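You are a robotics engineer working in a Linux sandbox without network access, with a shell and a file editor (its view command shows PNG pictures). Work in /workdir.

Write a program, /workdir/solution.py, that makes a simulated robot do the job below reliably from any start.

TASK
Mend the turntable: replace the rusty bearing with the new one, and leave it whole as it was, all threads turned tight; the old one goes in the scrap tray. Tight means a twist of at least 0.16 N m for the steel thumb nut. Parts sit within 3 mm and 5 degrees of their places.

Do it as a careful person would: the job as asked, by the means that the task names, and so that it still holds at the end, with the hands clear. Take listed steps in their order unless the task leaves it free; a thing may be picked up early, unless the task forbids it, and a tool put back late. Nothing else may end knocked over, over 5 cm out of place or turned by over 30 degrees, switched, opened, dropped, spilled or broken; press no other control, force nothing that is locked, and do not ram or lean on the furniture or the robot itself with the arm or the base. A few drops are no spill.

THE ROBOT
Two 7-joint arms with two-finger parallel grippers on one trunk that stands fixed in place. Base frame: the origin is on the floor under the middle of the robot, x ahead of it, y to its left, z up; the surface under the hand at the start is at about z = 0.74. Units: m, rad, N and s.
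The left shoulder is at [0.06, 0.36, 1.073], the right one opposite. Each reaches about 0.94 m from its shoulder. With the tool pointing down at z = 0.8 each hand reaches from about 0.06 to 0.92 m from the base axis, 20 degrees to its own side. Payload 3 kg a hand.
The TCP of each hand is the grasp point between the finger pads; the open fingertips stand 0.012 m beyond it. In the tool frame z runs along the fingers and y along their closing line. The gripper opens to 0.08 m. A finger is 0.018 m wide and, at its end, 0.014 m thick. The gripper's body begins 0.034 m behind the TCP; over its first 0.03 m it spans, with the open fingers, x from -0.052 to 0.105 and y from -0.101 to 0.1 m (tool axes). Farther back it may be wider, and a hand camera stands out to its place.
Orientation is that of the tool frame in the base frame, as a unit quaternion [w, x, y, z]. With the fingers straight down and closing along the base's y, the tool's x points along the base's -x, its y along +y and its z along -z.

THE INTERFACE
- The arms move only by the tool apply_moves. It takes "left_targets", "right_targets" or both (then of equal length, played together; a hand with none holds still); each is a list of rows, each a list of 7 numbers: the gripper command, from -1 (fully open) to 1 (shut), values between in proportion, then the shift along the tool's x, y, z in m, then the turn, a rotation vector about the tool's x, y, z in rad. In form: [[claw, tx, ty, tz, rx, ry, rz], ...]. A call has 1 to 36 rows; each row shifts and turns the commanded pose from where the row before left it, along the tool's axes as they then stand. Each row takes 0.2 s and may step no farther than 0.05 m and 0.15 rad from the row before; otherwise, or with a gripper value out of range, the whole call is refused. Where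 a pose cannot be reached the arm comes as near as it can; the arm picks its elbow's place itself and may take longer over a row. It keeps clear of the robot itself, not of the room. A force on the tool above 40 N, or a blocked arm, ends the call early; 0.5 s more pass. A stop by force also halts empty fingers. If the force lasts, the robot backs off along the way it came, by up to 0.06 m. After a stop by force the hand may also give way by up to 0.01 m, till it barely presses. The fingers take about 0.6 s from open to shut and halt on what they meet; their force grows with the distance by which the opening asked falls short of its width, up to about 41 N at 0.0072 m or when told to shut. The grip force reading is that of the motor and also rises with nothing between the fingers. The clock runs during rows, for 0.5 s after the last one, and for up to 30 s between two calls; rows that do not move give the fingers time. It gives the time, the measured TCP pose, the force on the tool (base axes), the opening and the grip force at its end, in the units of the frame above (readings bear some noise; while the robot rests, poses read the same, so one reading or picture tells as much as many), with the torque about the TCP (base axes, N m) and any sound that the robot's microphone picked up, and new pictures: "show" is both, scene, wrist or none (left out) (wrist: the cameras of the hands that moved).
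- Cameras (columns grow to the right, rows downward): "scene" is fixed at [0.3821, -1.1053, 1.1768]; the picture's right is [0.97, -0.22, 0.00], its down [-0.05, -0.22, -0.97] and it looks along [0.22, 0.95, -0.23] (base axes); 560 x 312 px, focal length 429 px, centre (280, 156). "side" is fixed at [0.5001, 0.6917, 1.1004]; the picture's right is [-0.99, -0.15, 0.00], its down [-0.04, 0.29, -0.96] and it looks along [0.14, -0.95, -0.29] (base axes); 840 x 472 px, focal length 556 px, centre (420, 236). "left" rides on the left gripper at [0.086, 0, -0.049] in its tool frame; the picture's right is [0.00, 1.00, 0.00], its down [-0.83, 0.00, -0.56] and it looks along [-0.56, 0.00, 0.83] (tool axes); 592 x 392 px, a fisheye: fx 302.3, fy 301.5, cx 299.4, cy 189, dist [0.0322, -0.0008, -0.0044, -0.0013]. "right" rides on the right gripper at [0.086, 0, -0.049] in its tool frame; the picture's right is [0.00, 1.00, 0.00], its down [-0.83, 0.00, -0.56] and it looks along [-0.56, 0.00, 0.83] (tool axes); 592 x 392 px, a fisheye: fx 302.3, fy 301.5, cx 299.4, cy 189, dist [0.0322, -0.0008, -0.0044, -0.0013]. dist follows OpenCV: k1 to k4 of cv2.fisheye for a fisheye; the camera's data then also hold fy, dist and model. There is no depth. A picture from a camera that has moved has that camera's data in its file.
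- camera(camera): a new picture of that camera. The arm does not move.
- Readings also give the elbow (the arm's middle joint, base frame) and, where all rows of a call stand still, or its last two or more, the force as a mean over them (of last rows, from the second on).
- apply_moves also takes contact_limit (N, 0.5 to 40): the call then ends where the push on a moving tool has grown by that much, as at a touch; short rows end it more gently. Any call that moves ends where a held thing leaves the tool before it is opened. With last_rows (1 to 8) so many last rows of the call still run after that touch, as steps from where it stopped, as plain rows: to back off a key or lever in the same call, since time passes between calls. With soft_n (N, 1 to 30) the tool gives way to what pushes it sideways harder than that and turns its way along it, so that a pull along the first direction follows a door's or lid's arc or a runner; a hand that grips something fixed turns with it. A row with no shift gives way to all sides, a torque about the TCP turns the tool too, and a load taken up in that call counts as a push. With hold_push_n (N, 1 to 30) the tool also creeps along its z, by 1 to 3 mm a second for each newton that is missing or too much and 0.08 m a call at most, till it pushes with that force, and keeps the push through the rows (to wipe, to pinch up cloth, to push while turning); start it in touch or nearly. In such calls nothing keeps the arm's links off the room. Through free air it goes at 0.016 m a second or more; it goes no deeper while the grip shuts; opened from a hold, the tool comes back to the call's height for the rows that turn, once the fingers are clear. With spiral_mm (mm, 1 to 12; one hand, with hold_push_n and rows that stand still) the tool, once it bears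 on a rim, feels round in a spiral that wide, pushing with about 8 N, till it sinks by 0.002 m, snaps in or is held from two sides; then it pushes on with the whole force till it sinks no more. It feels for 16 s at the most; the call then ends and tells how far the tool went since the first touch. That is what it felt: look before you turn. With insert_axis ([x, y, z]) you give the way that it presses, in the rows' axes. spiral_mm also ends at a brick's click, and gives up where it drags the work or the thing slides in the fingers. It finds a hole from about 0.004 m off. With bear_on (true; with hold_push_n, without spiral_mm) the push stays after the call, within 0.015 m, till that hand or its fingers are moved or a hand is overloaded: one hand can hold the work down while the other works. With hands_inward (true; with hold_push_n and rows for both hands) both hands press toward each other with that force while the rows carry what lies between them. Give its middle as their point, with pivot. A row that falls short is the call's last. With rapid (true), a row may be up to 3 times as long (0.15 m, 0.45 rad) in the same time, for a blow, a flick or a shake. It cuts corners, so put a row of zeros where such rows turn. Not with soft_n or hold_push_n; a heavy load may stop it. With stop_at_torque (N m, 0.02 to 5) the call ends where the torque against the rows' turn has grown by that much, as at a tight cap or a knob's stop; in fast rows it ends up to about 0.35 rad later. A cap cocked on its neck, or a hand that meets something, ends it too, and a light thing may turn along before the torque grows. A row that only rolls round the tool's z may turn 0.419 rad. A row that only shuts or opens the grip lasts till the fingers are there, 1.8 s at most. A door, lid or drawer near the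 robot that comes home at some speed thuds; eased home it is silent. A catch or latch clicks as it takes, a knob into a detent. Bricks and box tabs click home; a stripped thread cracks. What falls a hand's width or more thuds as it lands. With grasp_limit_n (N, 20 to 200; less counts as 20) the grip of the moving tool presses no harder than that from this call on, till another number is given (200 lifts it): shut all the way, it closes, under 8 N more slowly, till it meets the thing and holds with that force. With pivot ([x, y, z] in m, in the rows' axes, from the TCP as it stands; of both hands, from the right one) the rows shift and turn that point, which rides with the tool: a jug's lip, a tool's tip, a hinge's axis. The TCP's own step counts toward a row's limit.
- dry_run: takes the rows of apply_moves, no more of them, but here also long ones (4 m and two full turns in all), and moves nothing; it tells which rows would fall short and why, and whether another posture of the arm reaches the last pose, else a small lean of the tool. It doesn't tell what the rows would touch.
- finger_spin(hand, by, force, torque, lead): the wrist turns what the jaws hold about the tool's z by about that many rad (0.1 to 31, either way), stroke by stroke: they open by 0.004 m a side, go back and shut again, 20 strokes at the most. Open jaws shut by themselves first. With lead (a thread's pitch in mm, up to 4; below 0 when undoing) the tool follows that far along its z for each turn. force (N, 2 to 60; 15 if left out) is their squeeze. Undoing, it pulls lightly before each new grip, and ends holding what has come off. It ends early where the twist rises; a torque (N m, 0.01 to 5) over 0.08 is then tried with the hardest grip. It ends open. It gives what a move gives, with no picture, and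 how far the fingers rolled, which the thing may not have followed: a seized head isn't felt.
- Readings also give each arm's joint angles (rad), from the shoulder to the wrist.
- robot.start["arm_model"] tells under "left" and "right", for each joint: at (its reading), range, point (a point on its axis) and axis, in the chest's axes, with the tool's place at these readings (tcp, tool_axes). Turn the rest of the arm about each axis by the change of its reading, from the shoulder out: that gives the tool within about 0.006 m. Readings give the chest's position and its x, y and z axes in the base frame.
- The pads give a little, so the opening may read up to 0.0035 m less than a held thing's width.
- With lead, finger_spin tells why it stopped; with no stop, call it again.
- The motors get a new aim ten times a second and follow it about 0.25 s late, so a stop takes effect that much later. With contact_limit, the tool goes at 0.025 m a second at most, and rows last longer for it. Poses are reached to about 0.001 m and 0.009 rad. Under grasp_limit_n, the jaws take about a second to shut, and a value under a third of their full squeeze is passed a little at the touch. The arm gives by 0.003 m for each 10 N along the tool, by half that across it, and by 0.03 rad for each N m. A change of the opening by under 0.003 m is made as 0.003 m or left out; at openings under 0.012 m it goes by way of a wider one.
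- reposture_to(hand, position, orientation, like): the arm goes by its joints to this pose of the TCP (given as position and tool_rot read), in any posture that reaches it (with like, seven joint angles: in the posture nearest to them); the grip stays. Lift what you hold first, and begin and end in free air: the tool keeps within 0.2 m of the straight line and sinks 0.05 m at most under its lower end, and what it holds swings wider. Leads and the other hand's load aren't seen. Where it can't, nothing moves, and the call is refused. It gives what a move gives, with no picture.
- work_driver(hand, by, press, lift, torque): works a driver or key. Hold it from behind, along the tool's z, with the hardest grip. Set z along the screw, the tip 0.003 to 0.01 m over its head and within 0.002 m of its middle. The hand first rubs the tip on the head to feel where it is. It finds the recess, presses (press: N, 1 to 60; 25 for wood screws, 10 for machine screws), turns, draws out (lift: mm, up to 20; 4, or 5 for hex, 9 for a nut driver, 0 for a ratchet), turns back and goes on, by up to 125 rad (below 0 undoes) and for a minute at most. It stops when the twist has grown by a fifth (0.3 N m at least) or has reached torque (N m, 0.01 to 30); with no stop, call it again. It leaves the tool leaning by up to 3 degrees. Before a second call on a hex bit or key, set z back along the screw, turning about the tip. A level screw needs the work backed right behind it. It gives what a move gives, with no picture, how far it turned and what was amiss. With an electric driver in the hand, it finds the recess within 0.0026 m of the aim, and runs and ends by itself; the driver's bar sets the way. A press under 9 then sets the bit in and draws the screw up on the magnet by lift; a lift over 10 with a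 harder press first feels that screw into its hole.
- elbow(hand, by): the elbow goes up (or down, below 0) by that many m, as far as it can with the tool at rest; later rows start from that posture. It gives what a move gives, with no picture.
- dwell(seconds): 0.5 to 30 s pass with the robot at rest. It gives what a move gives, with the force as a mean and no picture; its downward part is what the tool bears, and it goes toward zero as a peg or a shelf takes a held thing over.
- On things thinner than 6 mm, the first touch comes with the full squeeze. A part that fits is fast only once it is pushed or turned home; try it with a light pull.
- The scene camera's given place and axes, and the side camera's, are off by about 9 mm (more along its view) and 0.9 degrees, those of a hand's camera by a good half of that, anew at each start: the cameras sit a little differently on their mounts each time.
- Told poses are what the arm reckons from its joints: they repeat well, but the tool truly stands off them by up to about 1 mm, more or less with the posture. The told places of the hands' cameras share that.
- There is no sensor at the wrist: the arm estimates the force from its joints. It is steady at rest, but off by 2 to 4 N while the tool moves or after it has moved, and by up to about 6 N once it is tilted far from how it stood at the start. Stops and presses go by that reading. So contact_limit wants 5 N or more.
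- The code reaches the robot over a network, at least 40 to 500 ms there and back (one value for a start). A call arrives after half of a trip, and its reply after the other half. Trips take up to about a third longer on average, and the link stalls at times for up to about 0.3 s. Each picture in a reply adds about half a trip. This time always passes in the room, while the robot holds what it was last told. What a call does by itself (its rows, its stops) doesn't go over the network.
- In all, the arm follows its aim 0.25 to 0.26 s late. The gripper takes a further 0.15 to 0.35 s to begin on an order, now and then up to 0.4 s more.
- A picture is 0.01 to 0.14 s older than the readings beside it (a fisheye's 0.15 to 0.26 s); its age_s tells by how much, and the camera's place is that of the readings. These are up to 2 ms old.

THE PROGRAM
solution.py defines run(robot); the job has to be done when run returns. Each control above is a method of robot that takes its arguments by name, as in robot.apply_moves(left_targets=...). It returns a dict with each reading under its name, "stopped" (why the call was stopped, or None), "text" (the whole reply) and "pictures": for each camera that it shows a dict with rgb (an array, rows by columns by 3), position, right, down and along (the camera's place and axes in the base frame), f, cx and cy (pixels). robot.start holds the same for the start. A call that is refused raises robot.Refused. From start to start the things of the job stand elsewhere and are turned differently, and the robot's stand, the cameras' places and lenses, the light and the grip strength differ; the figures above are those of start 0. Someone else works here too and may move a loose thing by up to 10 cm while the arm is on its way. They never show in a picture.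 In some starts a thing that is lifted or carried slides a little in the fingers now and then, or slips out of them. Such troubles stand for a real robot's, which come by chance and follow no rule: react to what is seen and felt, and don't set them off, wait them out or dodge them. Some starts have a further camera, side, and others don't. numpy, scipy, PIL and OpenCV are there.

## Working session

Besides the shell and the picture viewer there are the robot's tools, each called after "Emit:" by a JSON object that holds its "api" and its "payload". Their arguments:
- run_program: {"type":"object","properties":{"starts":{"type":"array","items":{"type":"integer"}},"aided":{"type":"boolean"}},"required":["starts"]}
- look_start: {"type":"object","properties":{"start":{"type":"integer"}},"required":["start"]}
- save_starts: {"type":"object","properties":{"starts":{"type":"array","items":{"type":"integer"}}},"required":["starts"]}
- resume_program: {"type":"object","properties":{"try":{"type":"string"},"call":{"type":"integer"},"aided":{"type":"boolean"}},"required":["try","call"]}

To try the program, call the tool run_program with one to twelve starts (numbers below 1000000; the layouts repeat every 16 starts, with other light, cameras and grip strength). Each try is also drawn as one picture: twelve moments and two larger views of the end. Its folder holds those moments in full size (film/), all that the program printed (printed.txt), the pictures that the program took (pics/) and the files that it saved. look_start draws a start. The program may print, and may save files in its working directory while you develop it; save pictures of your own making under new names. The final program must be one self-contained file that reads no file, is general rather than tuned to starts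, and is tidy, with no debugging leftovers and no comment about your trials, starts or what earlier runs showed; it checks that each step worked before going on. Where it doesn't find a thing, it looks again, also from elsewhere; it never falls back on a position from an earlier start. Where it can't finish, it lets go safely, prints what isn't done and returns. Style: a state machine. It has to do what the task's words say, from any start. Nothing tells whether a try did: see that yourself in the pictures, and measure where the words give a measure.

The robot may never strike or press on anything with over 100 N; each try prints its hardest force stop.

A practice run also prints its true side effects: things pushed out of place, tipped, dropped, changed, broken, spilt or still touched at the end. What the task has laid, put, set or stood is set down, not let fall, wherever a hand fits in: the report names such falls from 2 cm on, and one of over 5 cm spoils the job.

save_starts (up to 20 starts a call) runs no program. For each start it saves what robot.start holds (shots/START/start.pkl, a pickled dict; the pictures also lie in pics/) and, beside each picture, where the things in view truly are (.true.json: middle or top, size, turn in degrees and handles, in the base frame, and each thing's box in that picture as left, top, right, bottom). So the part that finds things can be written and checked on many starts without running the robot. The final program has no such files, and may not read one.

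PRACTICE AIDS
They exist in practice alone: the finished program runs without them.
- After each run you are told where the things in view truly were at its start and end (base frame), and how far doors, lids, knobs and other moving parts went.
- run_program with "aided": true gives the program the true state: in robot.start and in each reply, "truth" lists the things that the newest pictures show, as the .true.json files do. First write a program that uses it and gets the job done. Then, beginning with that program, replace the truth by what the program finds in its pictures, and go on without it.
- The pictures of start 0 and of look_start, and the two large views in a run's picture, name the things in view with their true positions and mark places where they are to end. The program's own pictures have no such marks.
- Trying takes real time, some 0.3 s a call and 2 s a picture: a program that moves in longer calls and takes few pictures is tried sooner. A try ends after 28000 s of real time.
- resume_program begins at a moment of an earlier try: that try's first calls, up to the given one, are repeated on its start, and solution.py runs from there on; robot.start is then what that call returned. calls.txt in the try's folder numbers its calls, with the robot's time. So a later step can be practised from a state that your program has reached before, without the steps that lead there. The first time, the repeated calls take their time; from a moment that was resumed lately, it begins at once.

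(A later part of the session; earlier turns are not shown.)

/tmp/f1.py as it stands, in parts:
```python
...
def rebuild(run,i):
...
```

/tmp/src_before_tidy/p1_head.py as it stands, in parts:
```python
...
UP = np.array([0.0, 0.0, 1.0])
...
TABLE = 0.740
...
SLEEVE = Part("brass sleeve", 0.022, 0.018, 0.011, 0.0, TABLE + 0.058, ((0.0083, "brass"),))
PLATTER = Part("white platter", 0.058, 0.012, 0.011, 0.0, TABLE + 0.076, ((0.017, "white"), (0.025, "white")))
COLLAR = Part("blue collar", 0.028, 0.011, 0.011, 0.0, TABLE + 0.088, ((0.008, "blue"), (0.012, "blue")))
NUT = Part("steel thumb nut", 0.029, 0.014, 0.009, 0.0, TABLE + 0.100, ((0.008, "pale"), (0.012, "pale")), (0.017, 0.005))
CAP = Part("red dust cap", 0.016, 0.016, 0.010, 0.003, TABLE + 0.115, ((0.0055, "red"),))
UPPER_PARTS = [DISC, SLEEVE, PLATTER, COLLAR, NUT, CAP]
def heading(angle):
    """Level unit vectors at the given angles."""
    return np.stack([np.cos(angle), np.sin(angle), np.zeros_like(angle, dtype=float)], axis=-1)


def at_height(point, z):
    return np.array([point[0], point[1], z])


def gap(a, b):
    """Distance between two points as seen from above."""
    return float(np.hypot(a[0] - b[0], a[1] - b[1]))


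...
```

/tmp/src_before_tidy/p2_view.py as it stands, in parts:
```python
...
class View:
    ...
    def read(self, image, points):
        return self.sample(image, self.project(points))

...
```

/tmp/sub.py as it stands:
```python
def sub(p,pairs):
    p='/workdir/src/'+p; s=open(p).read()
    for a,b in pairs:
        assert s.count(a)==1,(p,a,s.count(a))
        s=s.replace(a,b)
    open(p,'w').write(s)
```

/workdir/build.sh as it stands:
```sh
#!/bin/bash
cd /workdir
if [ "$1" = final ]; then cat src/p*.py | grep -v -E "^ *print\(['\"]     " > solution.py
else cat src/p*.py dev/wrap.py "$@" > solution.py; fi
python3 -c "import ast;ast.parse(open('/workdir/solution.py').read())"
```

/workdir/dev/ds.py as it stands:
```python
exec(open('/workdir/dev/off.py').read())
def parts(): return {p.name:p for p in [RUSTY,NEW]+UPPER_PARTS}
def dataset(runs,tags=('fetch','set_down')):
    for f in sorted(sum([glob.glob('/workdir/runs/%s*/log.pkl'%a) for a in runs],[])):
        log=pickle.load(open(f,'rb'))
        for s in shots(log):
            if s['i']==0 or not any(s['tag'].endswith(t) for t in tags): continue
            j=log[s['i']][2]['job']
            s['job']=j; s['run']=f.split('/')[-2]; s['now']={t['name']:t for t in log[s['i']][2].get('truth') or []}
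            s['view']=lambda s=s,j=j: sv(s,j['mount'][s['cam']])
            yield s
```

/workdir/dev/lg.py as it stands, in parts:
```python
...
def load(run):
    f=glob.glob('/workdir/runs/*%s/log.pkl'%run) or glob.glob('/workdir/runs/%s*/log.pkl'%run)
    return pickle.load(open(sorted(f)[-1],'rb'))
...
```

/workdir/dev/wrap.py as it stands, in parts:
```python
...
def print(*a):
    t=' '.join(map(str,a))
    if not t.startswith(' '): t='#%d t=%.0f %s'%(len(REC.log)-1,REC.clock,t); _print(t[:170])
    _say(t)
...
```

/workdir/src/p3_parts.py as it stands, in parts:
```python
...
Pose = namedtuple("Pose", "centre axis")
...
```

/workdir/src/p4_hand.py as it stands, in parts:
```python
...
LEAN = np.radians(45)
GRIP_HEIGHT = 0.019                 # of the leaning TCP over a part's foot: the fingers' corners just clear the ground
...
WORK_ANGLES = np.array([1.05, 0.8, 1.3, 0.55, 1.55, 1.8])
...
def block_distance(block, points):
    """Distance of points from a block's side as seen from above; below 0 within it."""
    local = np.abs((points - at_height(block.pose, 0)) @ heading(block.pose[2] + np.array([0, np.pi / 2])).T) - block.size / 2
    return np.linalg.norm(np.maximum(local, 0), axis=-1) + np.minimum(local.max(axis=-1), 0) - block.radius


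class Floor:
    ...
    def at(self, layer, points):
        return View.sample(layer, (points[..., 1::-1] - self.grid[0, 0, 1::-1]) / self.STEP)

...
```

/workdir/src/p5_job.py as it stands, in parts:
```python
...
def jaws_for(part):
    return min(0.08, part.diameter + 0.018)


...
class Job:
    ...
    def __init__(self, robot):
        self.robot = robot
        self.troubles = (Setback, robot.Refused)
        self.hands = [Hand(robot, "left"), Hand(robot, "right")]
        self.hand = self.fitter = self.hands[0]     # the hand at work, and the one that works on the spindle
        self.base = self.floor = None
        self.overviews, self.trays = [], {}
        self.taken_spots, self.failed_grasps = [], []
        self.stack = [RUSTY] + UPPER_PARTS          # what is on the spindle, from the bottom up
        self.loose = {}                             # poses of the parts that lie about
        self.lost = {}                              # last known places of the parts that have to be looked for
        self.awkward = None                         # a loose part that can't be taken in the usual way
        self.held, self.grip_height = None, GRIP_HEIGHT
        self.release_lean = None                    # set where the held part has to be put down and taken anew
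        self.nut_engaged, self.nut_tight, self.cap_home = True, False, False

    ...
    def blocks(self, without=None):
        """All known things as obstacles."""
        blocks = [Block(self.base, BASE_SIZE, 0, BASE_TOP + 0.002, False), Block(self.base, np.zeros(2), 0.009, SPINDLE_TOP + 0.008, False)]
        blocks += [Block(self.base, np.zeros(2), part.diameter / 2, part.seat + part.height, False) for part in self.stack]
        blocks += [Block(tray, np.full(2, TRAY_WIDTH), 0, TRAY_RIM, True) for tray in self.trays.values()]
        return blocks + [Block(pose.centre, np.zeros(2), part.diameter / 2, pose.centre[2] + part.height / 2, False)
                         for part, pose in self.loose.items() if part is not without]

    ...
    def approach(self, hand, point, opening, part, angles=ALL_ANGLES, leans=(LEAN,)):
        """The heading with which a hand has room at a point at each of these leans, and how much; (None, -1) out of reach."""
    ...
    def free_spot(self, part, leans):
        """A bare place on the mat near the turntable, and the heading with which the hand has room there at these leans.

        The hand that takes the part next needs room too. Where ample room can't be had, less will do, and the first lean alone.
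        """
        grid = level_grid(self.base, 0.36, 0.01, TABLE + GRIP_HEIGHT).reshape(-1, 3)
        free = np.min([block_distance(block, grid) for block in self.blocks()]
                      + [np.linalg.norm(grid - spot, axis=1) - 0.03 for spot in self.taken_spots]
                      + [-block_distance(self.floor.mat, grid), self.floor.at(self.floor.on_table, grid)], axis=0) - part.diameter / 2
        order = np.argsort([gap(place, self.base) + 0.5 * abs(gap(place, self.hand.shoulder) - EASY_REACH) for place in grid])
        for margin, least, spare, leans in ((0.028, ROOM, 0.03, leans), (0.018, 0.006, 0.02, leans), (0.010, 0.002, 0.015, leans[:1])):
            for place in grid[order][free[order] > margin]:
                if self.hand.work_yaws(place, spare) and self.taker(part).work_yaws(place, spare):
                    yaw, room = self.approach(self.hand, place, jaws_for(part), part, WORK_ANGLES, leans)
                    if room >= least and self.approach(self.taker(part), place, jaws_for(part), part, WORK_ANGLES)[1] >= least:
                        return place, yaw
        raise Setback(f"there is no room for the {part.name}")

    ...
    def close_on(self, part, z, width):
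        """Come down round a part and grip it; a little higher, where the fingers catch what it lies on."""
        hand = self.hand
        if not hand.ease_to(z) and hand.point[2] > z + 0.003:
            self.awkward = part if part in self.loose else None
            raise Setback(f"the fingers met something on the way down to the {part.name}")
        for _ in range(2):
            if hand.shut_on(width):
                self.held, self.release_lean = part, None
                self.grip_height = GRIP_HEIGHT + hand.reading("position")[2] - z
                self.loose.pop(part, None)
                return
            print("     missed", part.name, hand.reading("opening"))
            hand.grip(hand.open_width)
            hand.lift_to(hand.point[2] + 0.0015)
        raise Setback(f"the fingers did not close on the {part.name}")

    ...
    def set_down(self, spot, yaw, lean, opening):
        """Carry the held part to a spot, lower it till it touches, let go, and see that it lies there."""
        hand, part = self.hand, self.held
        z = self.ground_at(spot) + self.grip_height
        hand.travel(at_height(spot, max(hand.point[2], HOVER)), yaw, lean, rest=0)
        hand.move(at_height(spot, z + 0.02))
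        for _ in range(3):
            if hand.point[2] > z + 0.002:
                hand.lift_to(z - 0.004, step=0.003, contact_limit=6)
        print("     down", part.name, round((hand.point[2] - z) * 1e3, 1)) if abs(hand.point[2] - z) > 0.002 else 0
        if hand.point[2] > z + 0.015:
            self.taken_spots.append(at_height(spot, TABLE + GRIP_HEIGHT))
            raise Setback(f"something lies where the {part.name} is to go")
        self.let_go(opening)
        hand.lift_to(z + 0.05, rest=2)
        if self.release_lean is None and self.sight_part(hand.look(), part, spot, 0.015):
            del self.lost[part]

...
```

View /workdir/v/a.png

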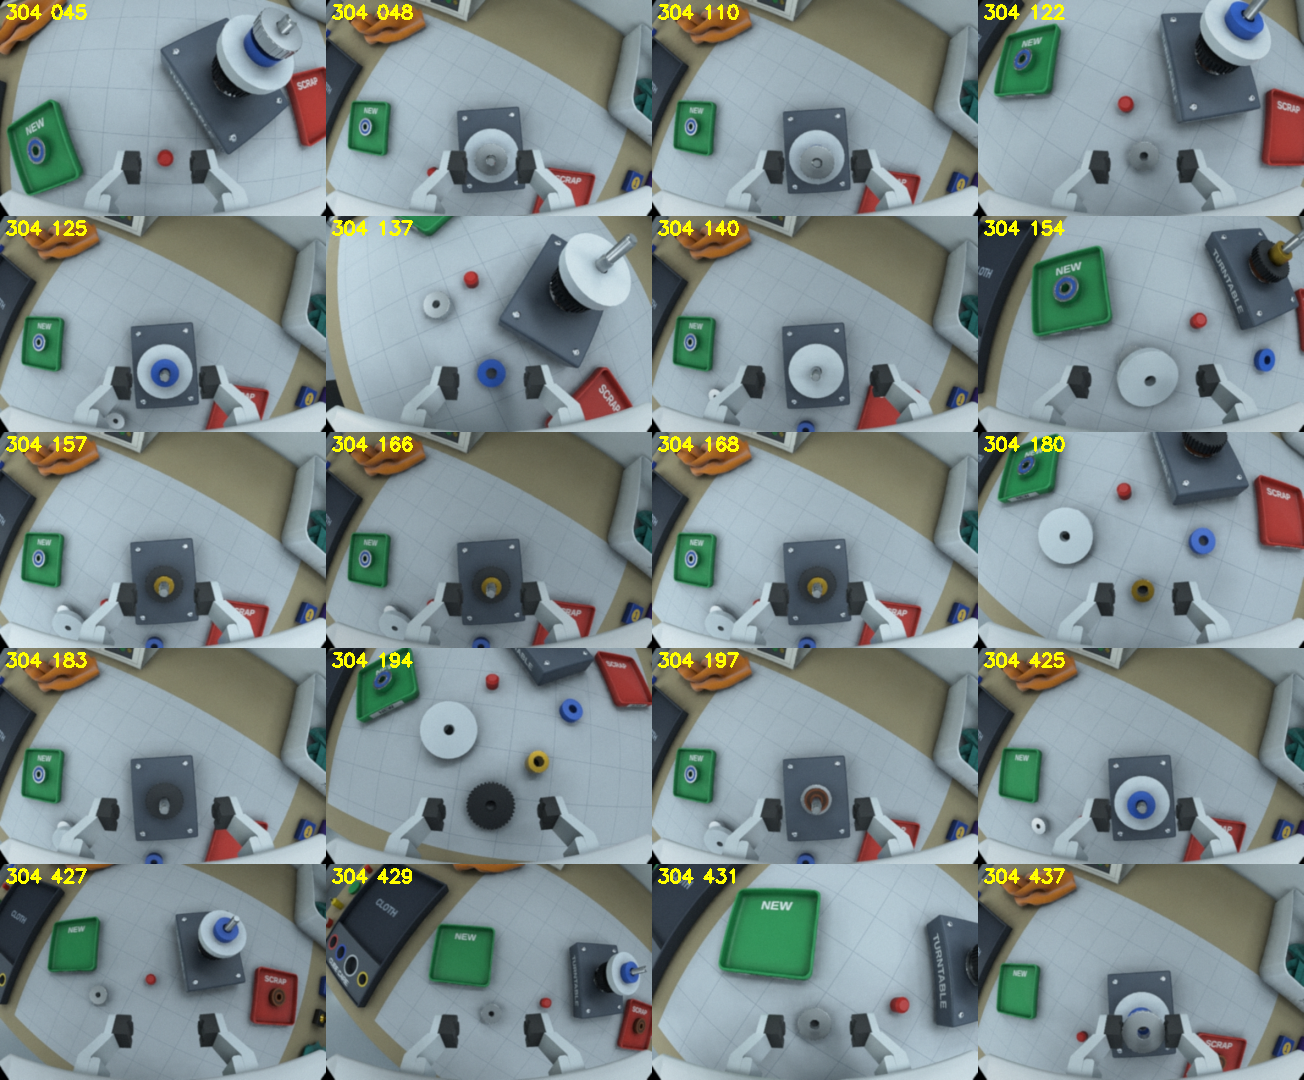

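```bash
cd /workdir && cat dev/wrap.py dev/e14.py; cat /tmp/f1.py; grep -h "     down" runs/0{2[5-8],3[0-6]}*/printed.txt | awk '{print $NF}' | sort -n | tr '\n' ' '
```

```text
# ---- practice recorder (not part of the final program)
import pickle as _pk, traceback as _tb, sys as _sys
class _Rec:
    def __init__(s, robot):
        s._r=robot; s.start=robot.start; s.Refused=robot.Refused; s.log=[]; s.truth={}; s.tag=''; s.clock=0; s.job=None; s.lines=[]
        s._note('start',{},robot.start)
    def _note(s,name,k,r):
        for t in r.get('truth') or []: s.truth[t['name']]=t
        e={a:b for a,b in r.items() if a!='pictures'}
        e['pictures']={c:{**{a:b for a,b in p.items() if a!='rgb'},'png':cv2.imencode('.png',p['rgb'][:,:,::-1])[1]} for c,p in (r.get('pictures') or {}).items()}
        f=_sys._getframe(2); names=[]
        while f is not None and f.f_code.co_name!='run': names.append(f.f_code.co_name); f=f.f_back
        tag='/'.join(n for n in names[::-1] if n not in('look','send','<lambda>'))
        j=s.job
        if j is not None:
            e['job']=dict(held=j.held and j.held.name,stack=[p.name for p in j.stack],base=j.base,trays=dict(j.trays),loose={p.name:tuple(v) for p,v in j.loose.items()},mount={h.name:h.mount for h in j.hands},point={h.name:h.point for h in j.hands})
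        s.log.append((name,k,e,tag)); s.clock=r.get('clock',s.clock)
        ex=[x[:150] for x in r.get('text','').split('\n') if ('heard' in x or 'left the tool' in x or 'out of reach' in x or '40 N' in x or 'slid' in x or 'blocked' in x or 'spiral' in x)]
        if ex: _say('       #%d t=%.0f %s %s'%(len(s.log)-1,s.clock,tag,ex))
    def __getattr__(s,name):
        f=getattr(s._r,name)
        def call(**k):
            if len(s.log)>globals().get('MAXCALLS',900): raise RuntimeError('too many calls')
            r=f(**k); s._note(name,k,r); return r
        return call
_print=print
def _say(*a):
    REC.lines.append(' '.join(map(str,a)))
def print(*a):
    t=' '.join(map(str,a))
    if not t.startswith(' '): t='#%d t=%.0f %s'%(len(REC.log)-1,REC.clock,t); _print(t[:170])
    _say(t)
def run(robot):
    global REC
    REC=_Rec(robot)
    try:
        REC.job=Job(REC)
        if 'PREPARE' in globals(): PREPARE(REC.job)
        REC.job.run()
    except Exception: print(_tb.format_exc()[-160:]); _say(_tb.format_exc())
    finally:
        _pk.dump(REC.log,open('log.pkl','wb')); open('notes.txt','w').write('\n'.join(REC.lines)+'\n')

def PREPARE(job):
    rng=np.random.default_rng(int(abs(job.hands[0].point.sum())*1e6)%100000+SEED)
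    count=Counter(); plan={}
    def wrap(hand):
        plain=hand.play
        def play(rows,**options):
            moving=len(rows)>2 and np.abs(np.array(rows)[:,1:4]).sum()>0.03 and 'hold_push_n' not in options
            part=job.held
            if part is not None and moving and job.release_lean is None and count[part]<1 and count['all']<MAXDROPS and rng.random()<CHANCE.get(part.name,CHANCE['else']):
                k=rng.integers(2,len(rows)+1)
                if (hand.point[2]<0.80 and 'park' in REC.log[-1][3]) or (part is NUT and 'contact_limit' in options): return plain(rows,**options)
                rows=[list(r) for r in rows[:k]]
                for r in rows[-3:]: r[0]=1-(part.diameter+0.004)/0.04
                plain(rows,**options); plain([[1-(part.diameter+0.004)/0.04,0,0,0,0,0,0]]); plain([[1,0,0,0,0,0,0]]); hand.resync()
                count[part]+=1; count['all']+=1
                raise Setback('induced drop of %s at %s'%(part.name,hand.point.round(3)))
            return plain(rows,**options)
        hand.play=play
    for hand in job.hands: wrap(hand)
    plain=job.sight_fallen
    def sight_fallen(part,point):
        r=plain(part,point); t=REC.truth[part.name]; print('        truly',t['centre'],t['tilt']); return r
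    job.sight_fallen=sight_fallen
SEED=31; MAXDROPS=2; MAXCALLS=800; CHANCE={'steel thumb nut':0.1,'red dust cap':0.1,'brass sleeve':0.1,'else':0.05}
exec(open('/workdir/dev/drops.py').read())
def rebuild(run,i):
    log=load(run); j=log[i][2]['job']; P=parts()
    class R: start=log[0][2]; Refused=Exception
    job=Job(R); job.base=j['base']; job.trays=j['trays']; job.stack=[P[n] for n in j['stack']]
    V=[sv(s,j['mount'][s['cam']]) for s in shots(log) if s['i'] and s['tag'].startswith('survey') and ('calibrate' in s['tag'] or 'find_base' not in s['tag'])]
    st=job.stack; job.stack=[RUSTY]+UPPER_PARTS
    job.floor=Floor(V,job.base,job.blocks()); job.stack=st
    job.loose={P[n]:Pose(*v) for n,v in j['loose'].items()}; job.fitter=job.hand=job.nearest(job.base); job.held=j['held'] and P[j['held']]
    return job,log
if __name__=='__main__' and len(sys.argv)>1:
  ims=[]
  for run,i in (('033_start125',167),('033_start126',209)):
    job,log=rebuild(run,i); part=job.held; F=job.floor
    im=np.dstack([F.on_mat>0,F.on_table>0,F.off_clutter>0]).astype(np.uint8)*90
    G=at_height(job.base,0)*0+F.grid; 
    for b in job.blocks(): im[block_distance(b,G)<0]=255
    room=np.min([block_distance(b,G) for b in job.blocks()]+[F.on_mat],axis=0)
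    for a in range(0,len(G),3):
        for b in range(0,len(G),3):
            p=at_height(G[a,b],TABLE+GRIP_HEIGHT)
            if F.on_table[a,b]<0.02: continue
            ok=job.hand.work_yaws(p,0.03); ok2=job.hand.work_yaws(p,0.015)
            if room[a,b]>part.diameter/2+0.028: im[a,b]=(255,0,0)
            if ok2 and room[a,b]>part.diameter/2+0.005:
                r=job.approach(job.hand,p,jaws_for(part),part,WORK_ANGLES)[1]
                if r>0.004: im[a:a+2,b:b+2]=(0,255,0) if r==ROOM and ok else (255,255,0)
    ims.append(cv2.resize(im[::-1,::-1],None,fx=3,fy=3,interpolation=cv2.INTER_NEAREST))
  cv2.imwrite('/workdir/v/a.png',np.hstack(ims)[:,:,::-1])
```

```bash
cd /workdir && grep -h "     down" runs/*/notes.txt | awk '{print $NF}' | sort -n | tr '\n' ' '; echo; grep "     down" runs/0{2[2-8]}*/notes.txt | cut -c1-90 | head -20; cat dev/drops.py | head -30; ls -d runs/*/log.pkl | sed 's/_start.*//' | uniq -c | tr '\n' ' '
```

```text
-4.0 -4.0 -4.0 -4.0 -4.0 -4.0 -4.0 -2.2 -2.1 -2.0 -1.9 -1.1 -1.1 -1.0 -1.0 -0.9 -0.8 -0.8 -0.8 -0.7 -0.7 -0.7 -0.7 -0.6 -0.6 -0.6 -0.5 -0.5 -0.5 -0.5 -0.5 -0.4 -0.4 -0.4 -0.4 -0.4 -0.4 -0.4 -0.4 -0.3 -0.3 -0.3 -0.3 -0.3 -0.3 -0.3 -0.2 -0.2 -0.2 -0.2 -0.2 -0.2 -0.2 -0.2 -0.2 -0.2 -0.1 -0.1 -0.1 -0.1 -0.1 -0.1 -0.1 -0.1 0.0 0.0 0.0 0.0 0.0 0.0 0.0 0.0 0.0 0.0 0.0 0.1 0.1 0.1 0.1 0.1 0.1 0.2 0.2 0.2 0.2 0.2 0.2 0.2 0.2 0.2 0.2 0.2 0.2 0.3 0.3 0.3 0.3 0.3 0.3 0.3 0.3 0.3 0.3 0.3 0.3 0.4 0.4 0.4 0.4 0.4 0.4 0.4 0.4 0.4 0.4 0.4 0.4 0.4 0.4 0.4 0.5 0.5 0.5 0.5 0.5 0.5 0.5 0.5 0.5 0.5 0.5 0.5 0.5 0.6 0.6 0.6 0.6 0.6 0.7 0.7 0.7 0.7 0.8 0.8 0.8 0.8 0.8 0.9 0.9 0.9 0.9 1.0 1.0 1.0 1.0 1.1 1.1 1.1 1.1 1.2 1.2 1.3 1.3 1.4 1.5 1.8 1.9 1.9 2.2 2.2 2.2 2.2 2.3 2.6 2.9 3.1 3.2 3.3 3.5 3.6 4.8 5.1 6.1 6.5 9.0 10.2 10.9 11.0 11.1 11.1 11.3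 11.4 
exec(open('/workdir/dev/ds.py').read())
import re
def drops(run='021'):
    P=parts()
    for f in sorted(glob.glob('/workdir/runs/%s*/log.pkl'%run)):
        log=pickle.load(open(f,'rb')); S=[s for s in shots(log) if s['i']]
        for k,s in enumerate(S):
            if log[s['i']-2][0]=='dwell' or log[s['i']-3][0]=='dwell' and log[s['i']-1][0]!='camera' and log[s['i']-2][0]!='camera':
                grp=[s]
                for t in S[k+1:k+5]:
                    if t['tag'].startswith('park'): grp.append(t)
                    else: break
                held=[log[i][2]['job']['held'] for i in range(s['i']-8,s['i']) if log[i][2].get('job',{}).get('held')]
                if len(grp)<5 or not held: continue
                j=log[s['i']][2]['job']; name=held[-1]; t=grp[-1]['truth'][name]
                if t['centre'][2]<0.7: continue
                yield dict(run=f.split('/')[-2],i=s['i'],part=P[name],truth=t,all=grp[-1]['truth'],job=j,shots=grp,views=lambda grp=grp,j=j:[sv(g,j['mount'][g['cam']]) for g in grp])
def crop(v,c,r=40,k=3,pts=()):
    im=draw(v,pts,k); x,y=np.round(v.project(np.array(c))*k).astype(int)+r*k
    im=np.pad(im,((r*k,r*k),(r*k,r*k),(0,0))); x=np.clip(x,r*k,im.shape[1]-r*k); y=np.clip(y,r*k,im.shape[0]-r*k)
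    return im[y-r*k:y+r*k,x-r*k:x+r*k].copy()
      3 runs/012       4 runs/014       4 runs/015       8 runs/016      12 runs/020      10 runs/021       6 runs/022       6 runs/023       6 runs/024       4 runs/025       2 runs/026       3 runs/027      12 runs/028       3 runs/030      12 runs/033      12 runs/034      10 runs/035       8 runs/036 grep: runs/0{2[2-8]}*/notes.txt: No such file or directory
```

```bash
cd /workdir && grep "     down" runs/*/notes.txt | awk '$NF>2.5' | sed 's/notes.txt: *down//' | cut -c1-80
```

```text
runs/016_start0/ red dust cap 3.1
runs/022_start4/ brass sleeve 11.1
runs/022_start4/ brass sleeve 11.4
runs/022_start4/ brass sleeve 11.0
runs/022_start4/ brass sleeve 10.9
runs/022_start4/ brass sleeve 11.3
runs/022_start4/ brass sleeve 11.1
runs/023_start1/ steel thumb nut 9.0
runs/028_start117/ blue collar 3.3
runs/030_start211/ black index disc 4.8
runs/033_start129/ blue collar 5.1
runs/033_start134/ brass sleeve 3.2
runs/034_start140/ white platter 2.9
runs/034_start141/ steel thumb nut 6.5
runs/034_start144/ rusty bearing 3.5
runs/034_start146/ brass sleeve 2.6
runs/035_start169/ new bearing 3.6
runs/036_start177/ brass sleeve 10.2
runs/036_start180/ brass sleeve 6.1
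```

```bash
cd /workdir && python3 - <<'EOF'
exec(open('/tmp/sub.py').read())
sub('p5_job.py',[
("""        self.release_lean = None                    # set where the held part has to be put down and taken anew
""","""        self.taken_from = None                      # the held part is not put back there: something may have lain under it
        self.release_lean = None                    # set where the held part has to be put down and taken anew
"""),
("""                      + [np.linalg.norm(grid - spot, axis=1) - 0.03 for spot in self.taken_spots]
""","""                      + [np.linalg.norm((grid - spot)[:, :2], axis=1) - 0.03 for spot in self.taken_spots + [self.taken_from]]
"""),
("""                self.held, self.release_lean = part, None
""","""                self.held, self.taken_from, self.release_lean = part, hand.point, None
"""),
("""        if hand.point[2] > z + 0.015:
            self.taken_spots.append(at_height(spot, TABLE + GRIP_HEIGHT))
""","""        if hand.point[2] > z + (0.008 if self.release_lean is None else 0.015):
            self.taken_spots.append(hand.point)
"""),
])
EOF
sed -i 's/taken_spots/blocked_spots/g' src/p5_job.py
cat > /tmp/t1.py <<'EOF'
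import sys; sys.argv=sys.argv[:1]
exec(open('/tmp/f1.py').read())
import time
seen=set()
for f in sorted(glob.glob('/workdir/runs/0[23][348]_start*/log.pkl'))+sorted(glob.glob('/workdir/runs/020_start*/log.pkl')):
    run=f.split('/')[-2]; lay=int(run.split('start')[1])%16
    if lay in seen: continue
    log=load(run)
    idx=[i for i,l in enumerate(log) if l[2].get('job') and len(l[2]['job']['loose'])==8]
    if not idx: continue
    try: job,log=rebuild(run,idx[0])
    except Exception as e: print(run,'skip',e); continue
    seen.add(lay); out=[]
    for part in UPPER_PARTS:
        pose=job.loose.pop(part); job.held=part; job.taken_from=pose.centre
        try:
            t=time.time(); s,y=job.free_spot(part,[LEAN,0.0]); out.append('%3.0f/%3.0f(%.1fs)'%(1e3*gap(s,job.base),1e3*job.floor.at(job.floor.on_table,s),time.time()-t))
        except Setback: out.append('NONE')
        job.loose[part]=pose
    print(run,lay,*out)
print(sorted(seen))
EOF
./build.sh && python3 /tmp/t1.py
```

```text
023_start10 10 192/140(1.9s) 160/104(0.8s) 200/140(1.2s) 170/ 94(1.0s) 170/ 94(0.9s) 160/104(0.8s)
023_start6 6 178/ 92(0.4s) 148/ 98(0.4s) 178/ 92(0.3s) 166/ 78(0.4s) 152/ 89(0.2s) 149/ 91(0.3s)
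023_start8 8 150/250(2.2s) 190/241(1.6s) 150/250(1.4s) 190/241(1.4s) 190/241(1.3s) 190/241(2.0s)
023_start9 9 170/129(1.6s) 135/166(2.3s) 170/129(1.6s) 136/170(4.0s) 136/170(3.6s) 128/172(2.9s)
024_start12 12 220/122(0.0s) 206/132(0.2s) 225/122(0.0s) 211/132(0.1s) 211/132(0.1s) 206/132(0.4s)
024_start13 13 132/ 88(7.0s) 170/172(6.9s) 132/ 88(5.5s) 244/112(7.5s) 244/112(6.8s) 177/174(8.6s)
024_start14 14 209/ 88(0.1s) 194/ 98(0.2s) 215/ 98(0.1s) 201/ 90(0.1s) 201/ 90(0.1s) 191/100(0.1s)
028_start112 0 184/140(0.0s) 160/157(0.0s) 181/139(0.0s) 187/140(0.0s) 175/150(0.0s) 165/160(0.0s)
028_start113 1 214/ 94(0.4s) 180/ 74(0.4s) 233/104(0.6s) 184/ 94(0.3s) 191/ 94(0.3s) 153/ 74(0.1s)
028_start114 2 190/105(0.0s) 160/135(0.1s) 269/ 90(0.2s) 170/125(0.1s) 170/125(0.0s) 160/135(0.1s)
028_start115 3 193/136(0.7s) 163/122(0.8s) 192/142(0.7s) 190/136(1.1s) 170/122(1.5s) 156/122(0.7s)
028_start116 4 241/ 92(0.1s) 187/ 72(0.0s) 241/ 92(0.0s) 233/ 92(0.2s) 233/ 92(0.2s) 184/ 72(0.0s)
028_start117 5 212/109(0.1s) 175/112(0.1s) 212/109(0.0s) 199/118(0.0s) 199/118(0.0s) 175/112(0.2s)
028_start119 7 139/118(0.1s) 130/128(0.2s) 149/108(0.1s) 133/118(0.2s) 140/108(0.2s) 134/128(0.5s)
028_start123 11 166/164(0.1s) 161/166(0.1s) 180/154(0.1s) 242/114(0.2s) 161/166(0.1s) 153/176(0.1s)
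033_start127 15 206/156(0.8s) 192/170(2.4s) 220/142(0.5s) 198/163(2.3s) 198/163(2.9s) 178/184(3.4s)
[0, 1, 2, 3, 4, 5, 6, 7, 8, 9, 10, 11, 12, 13, 14, 15]
```

```bash
cd /workdir && cat > dev/e15.py <<'EOF'

def PREPARE(job):
    rng=np.random.default_rng(int(abs(job.hands[0].point.sum())*1e6)%100000+SEED)
    victim=[CAP,NUT,COLLAR,PLATTER,SLEEVE][rng.integers(5)]; st={}
    park,free_spot=job.park,job.free_spot
    def park2():
        part=job.held; nxt=park()
        if part is victim and 'true' not in st and part in job.loose:
            true=job.loose.pop(part).centre
            for _ in range(500):
                ghost=true+rng.uniform(0.06,0.10)*heading(rng.uniform(0,2*np.pi))
                if job.floor.at(job.floor.on_table,ghost)>0.05 and min(block_distance(b,ghost) for b in job.blocks())>part.diameter/2+0.01: break
            job.loose[part]=Pose(ghost,UP); st['true']=true; st['todo']=True
            print('induced: %s believed %d mm off'%(part.name,1e3*gap(ghost,true)))
        return nxt
    park2.__name__='park'; job.park=park2
    def free_spot2(part,leans):
        spot,yaw=free_spot(part,leans)
        if st.get('todo'):
            st['todo']=False
            for _ in range(200):
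                p=at_height(st['true'],spot[2])+rng.uniform(0,(part.diameter+victim.diameter)/2+0.008)*heading(rng.uniform(0,2*np.pi))
                y,room=job.approach(job.hand,p,jaws_for(part),part,WORK_ANGLES,leans)
                if room>0.008 and min(block_distance(b,p) for b in job.blocks())>part.diameter/2+0.018:
                    print('induced: %s goes %d mm from it'%(part.name,1e3*gap(p,st['true']))); return p,y
        return spot,yaw
    job.free_spot=free_spot2
    plain=job.sight_fallen
    def sight_fallen(part,point):
        r=plain(part,point); t=REC.truth[part.name]; print('        truly',t['centre'],t['tilt']); return r
    job.sight_fallen=sight_fallen
SEED=5; MAXCALLS=800
EOF
./build.sh dev/e15.py
```

```text
(no output)
```

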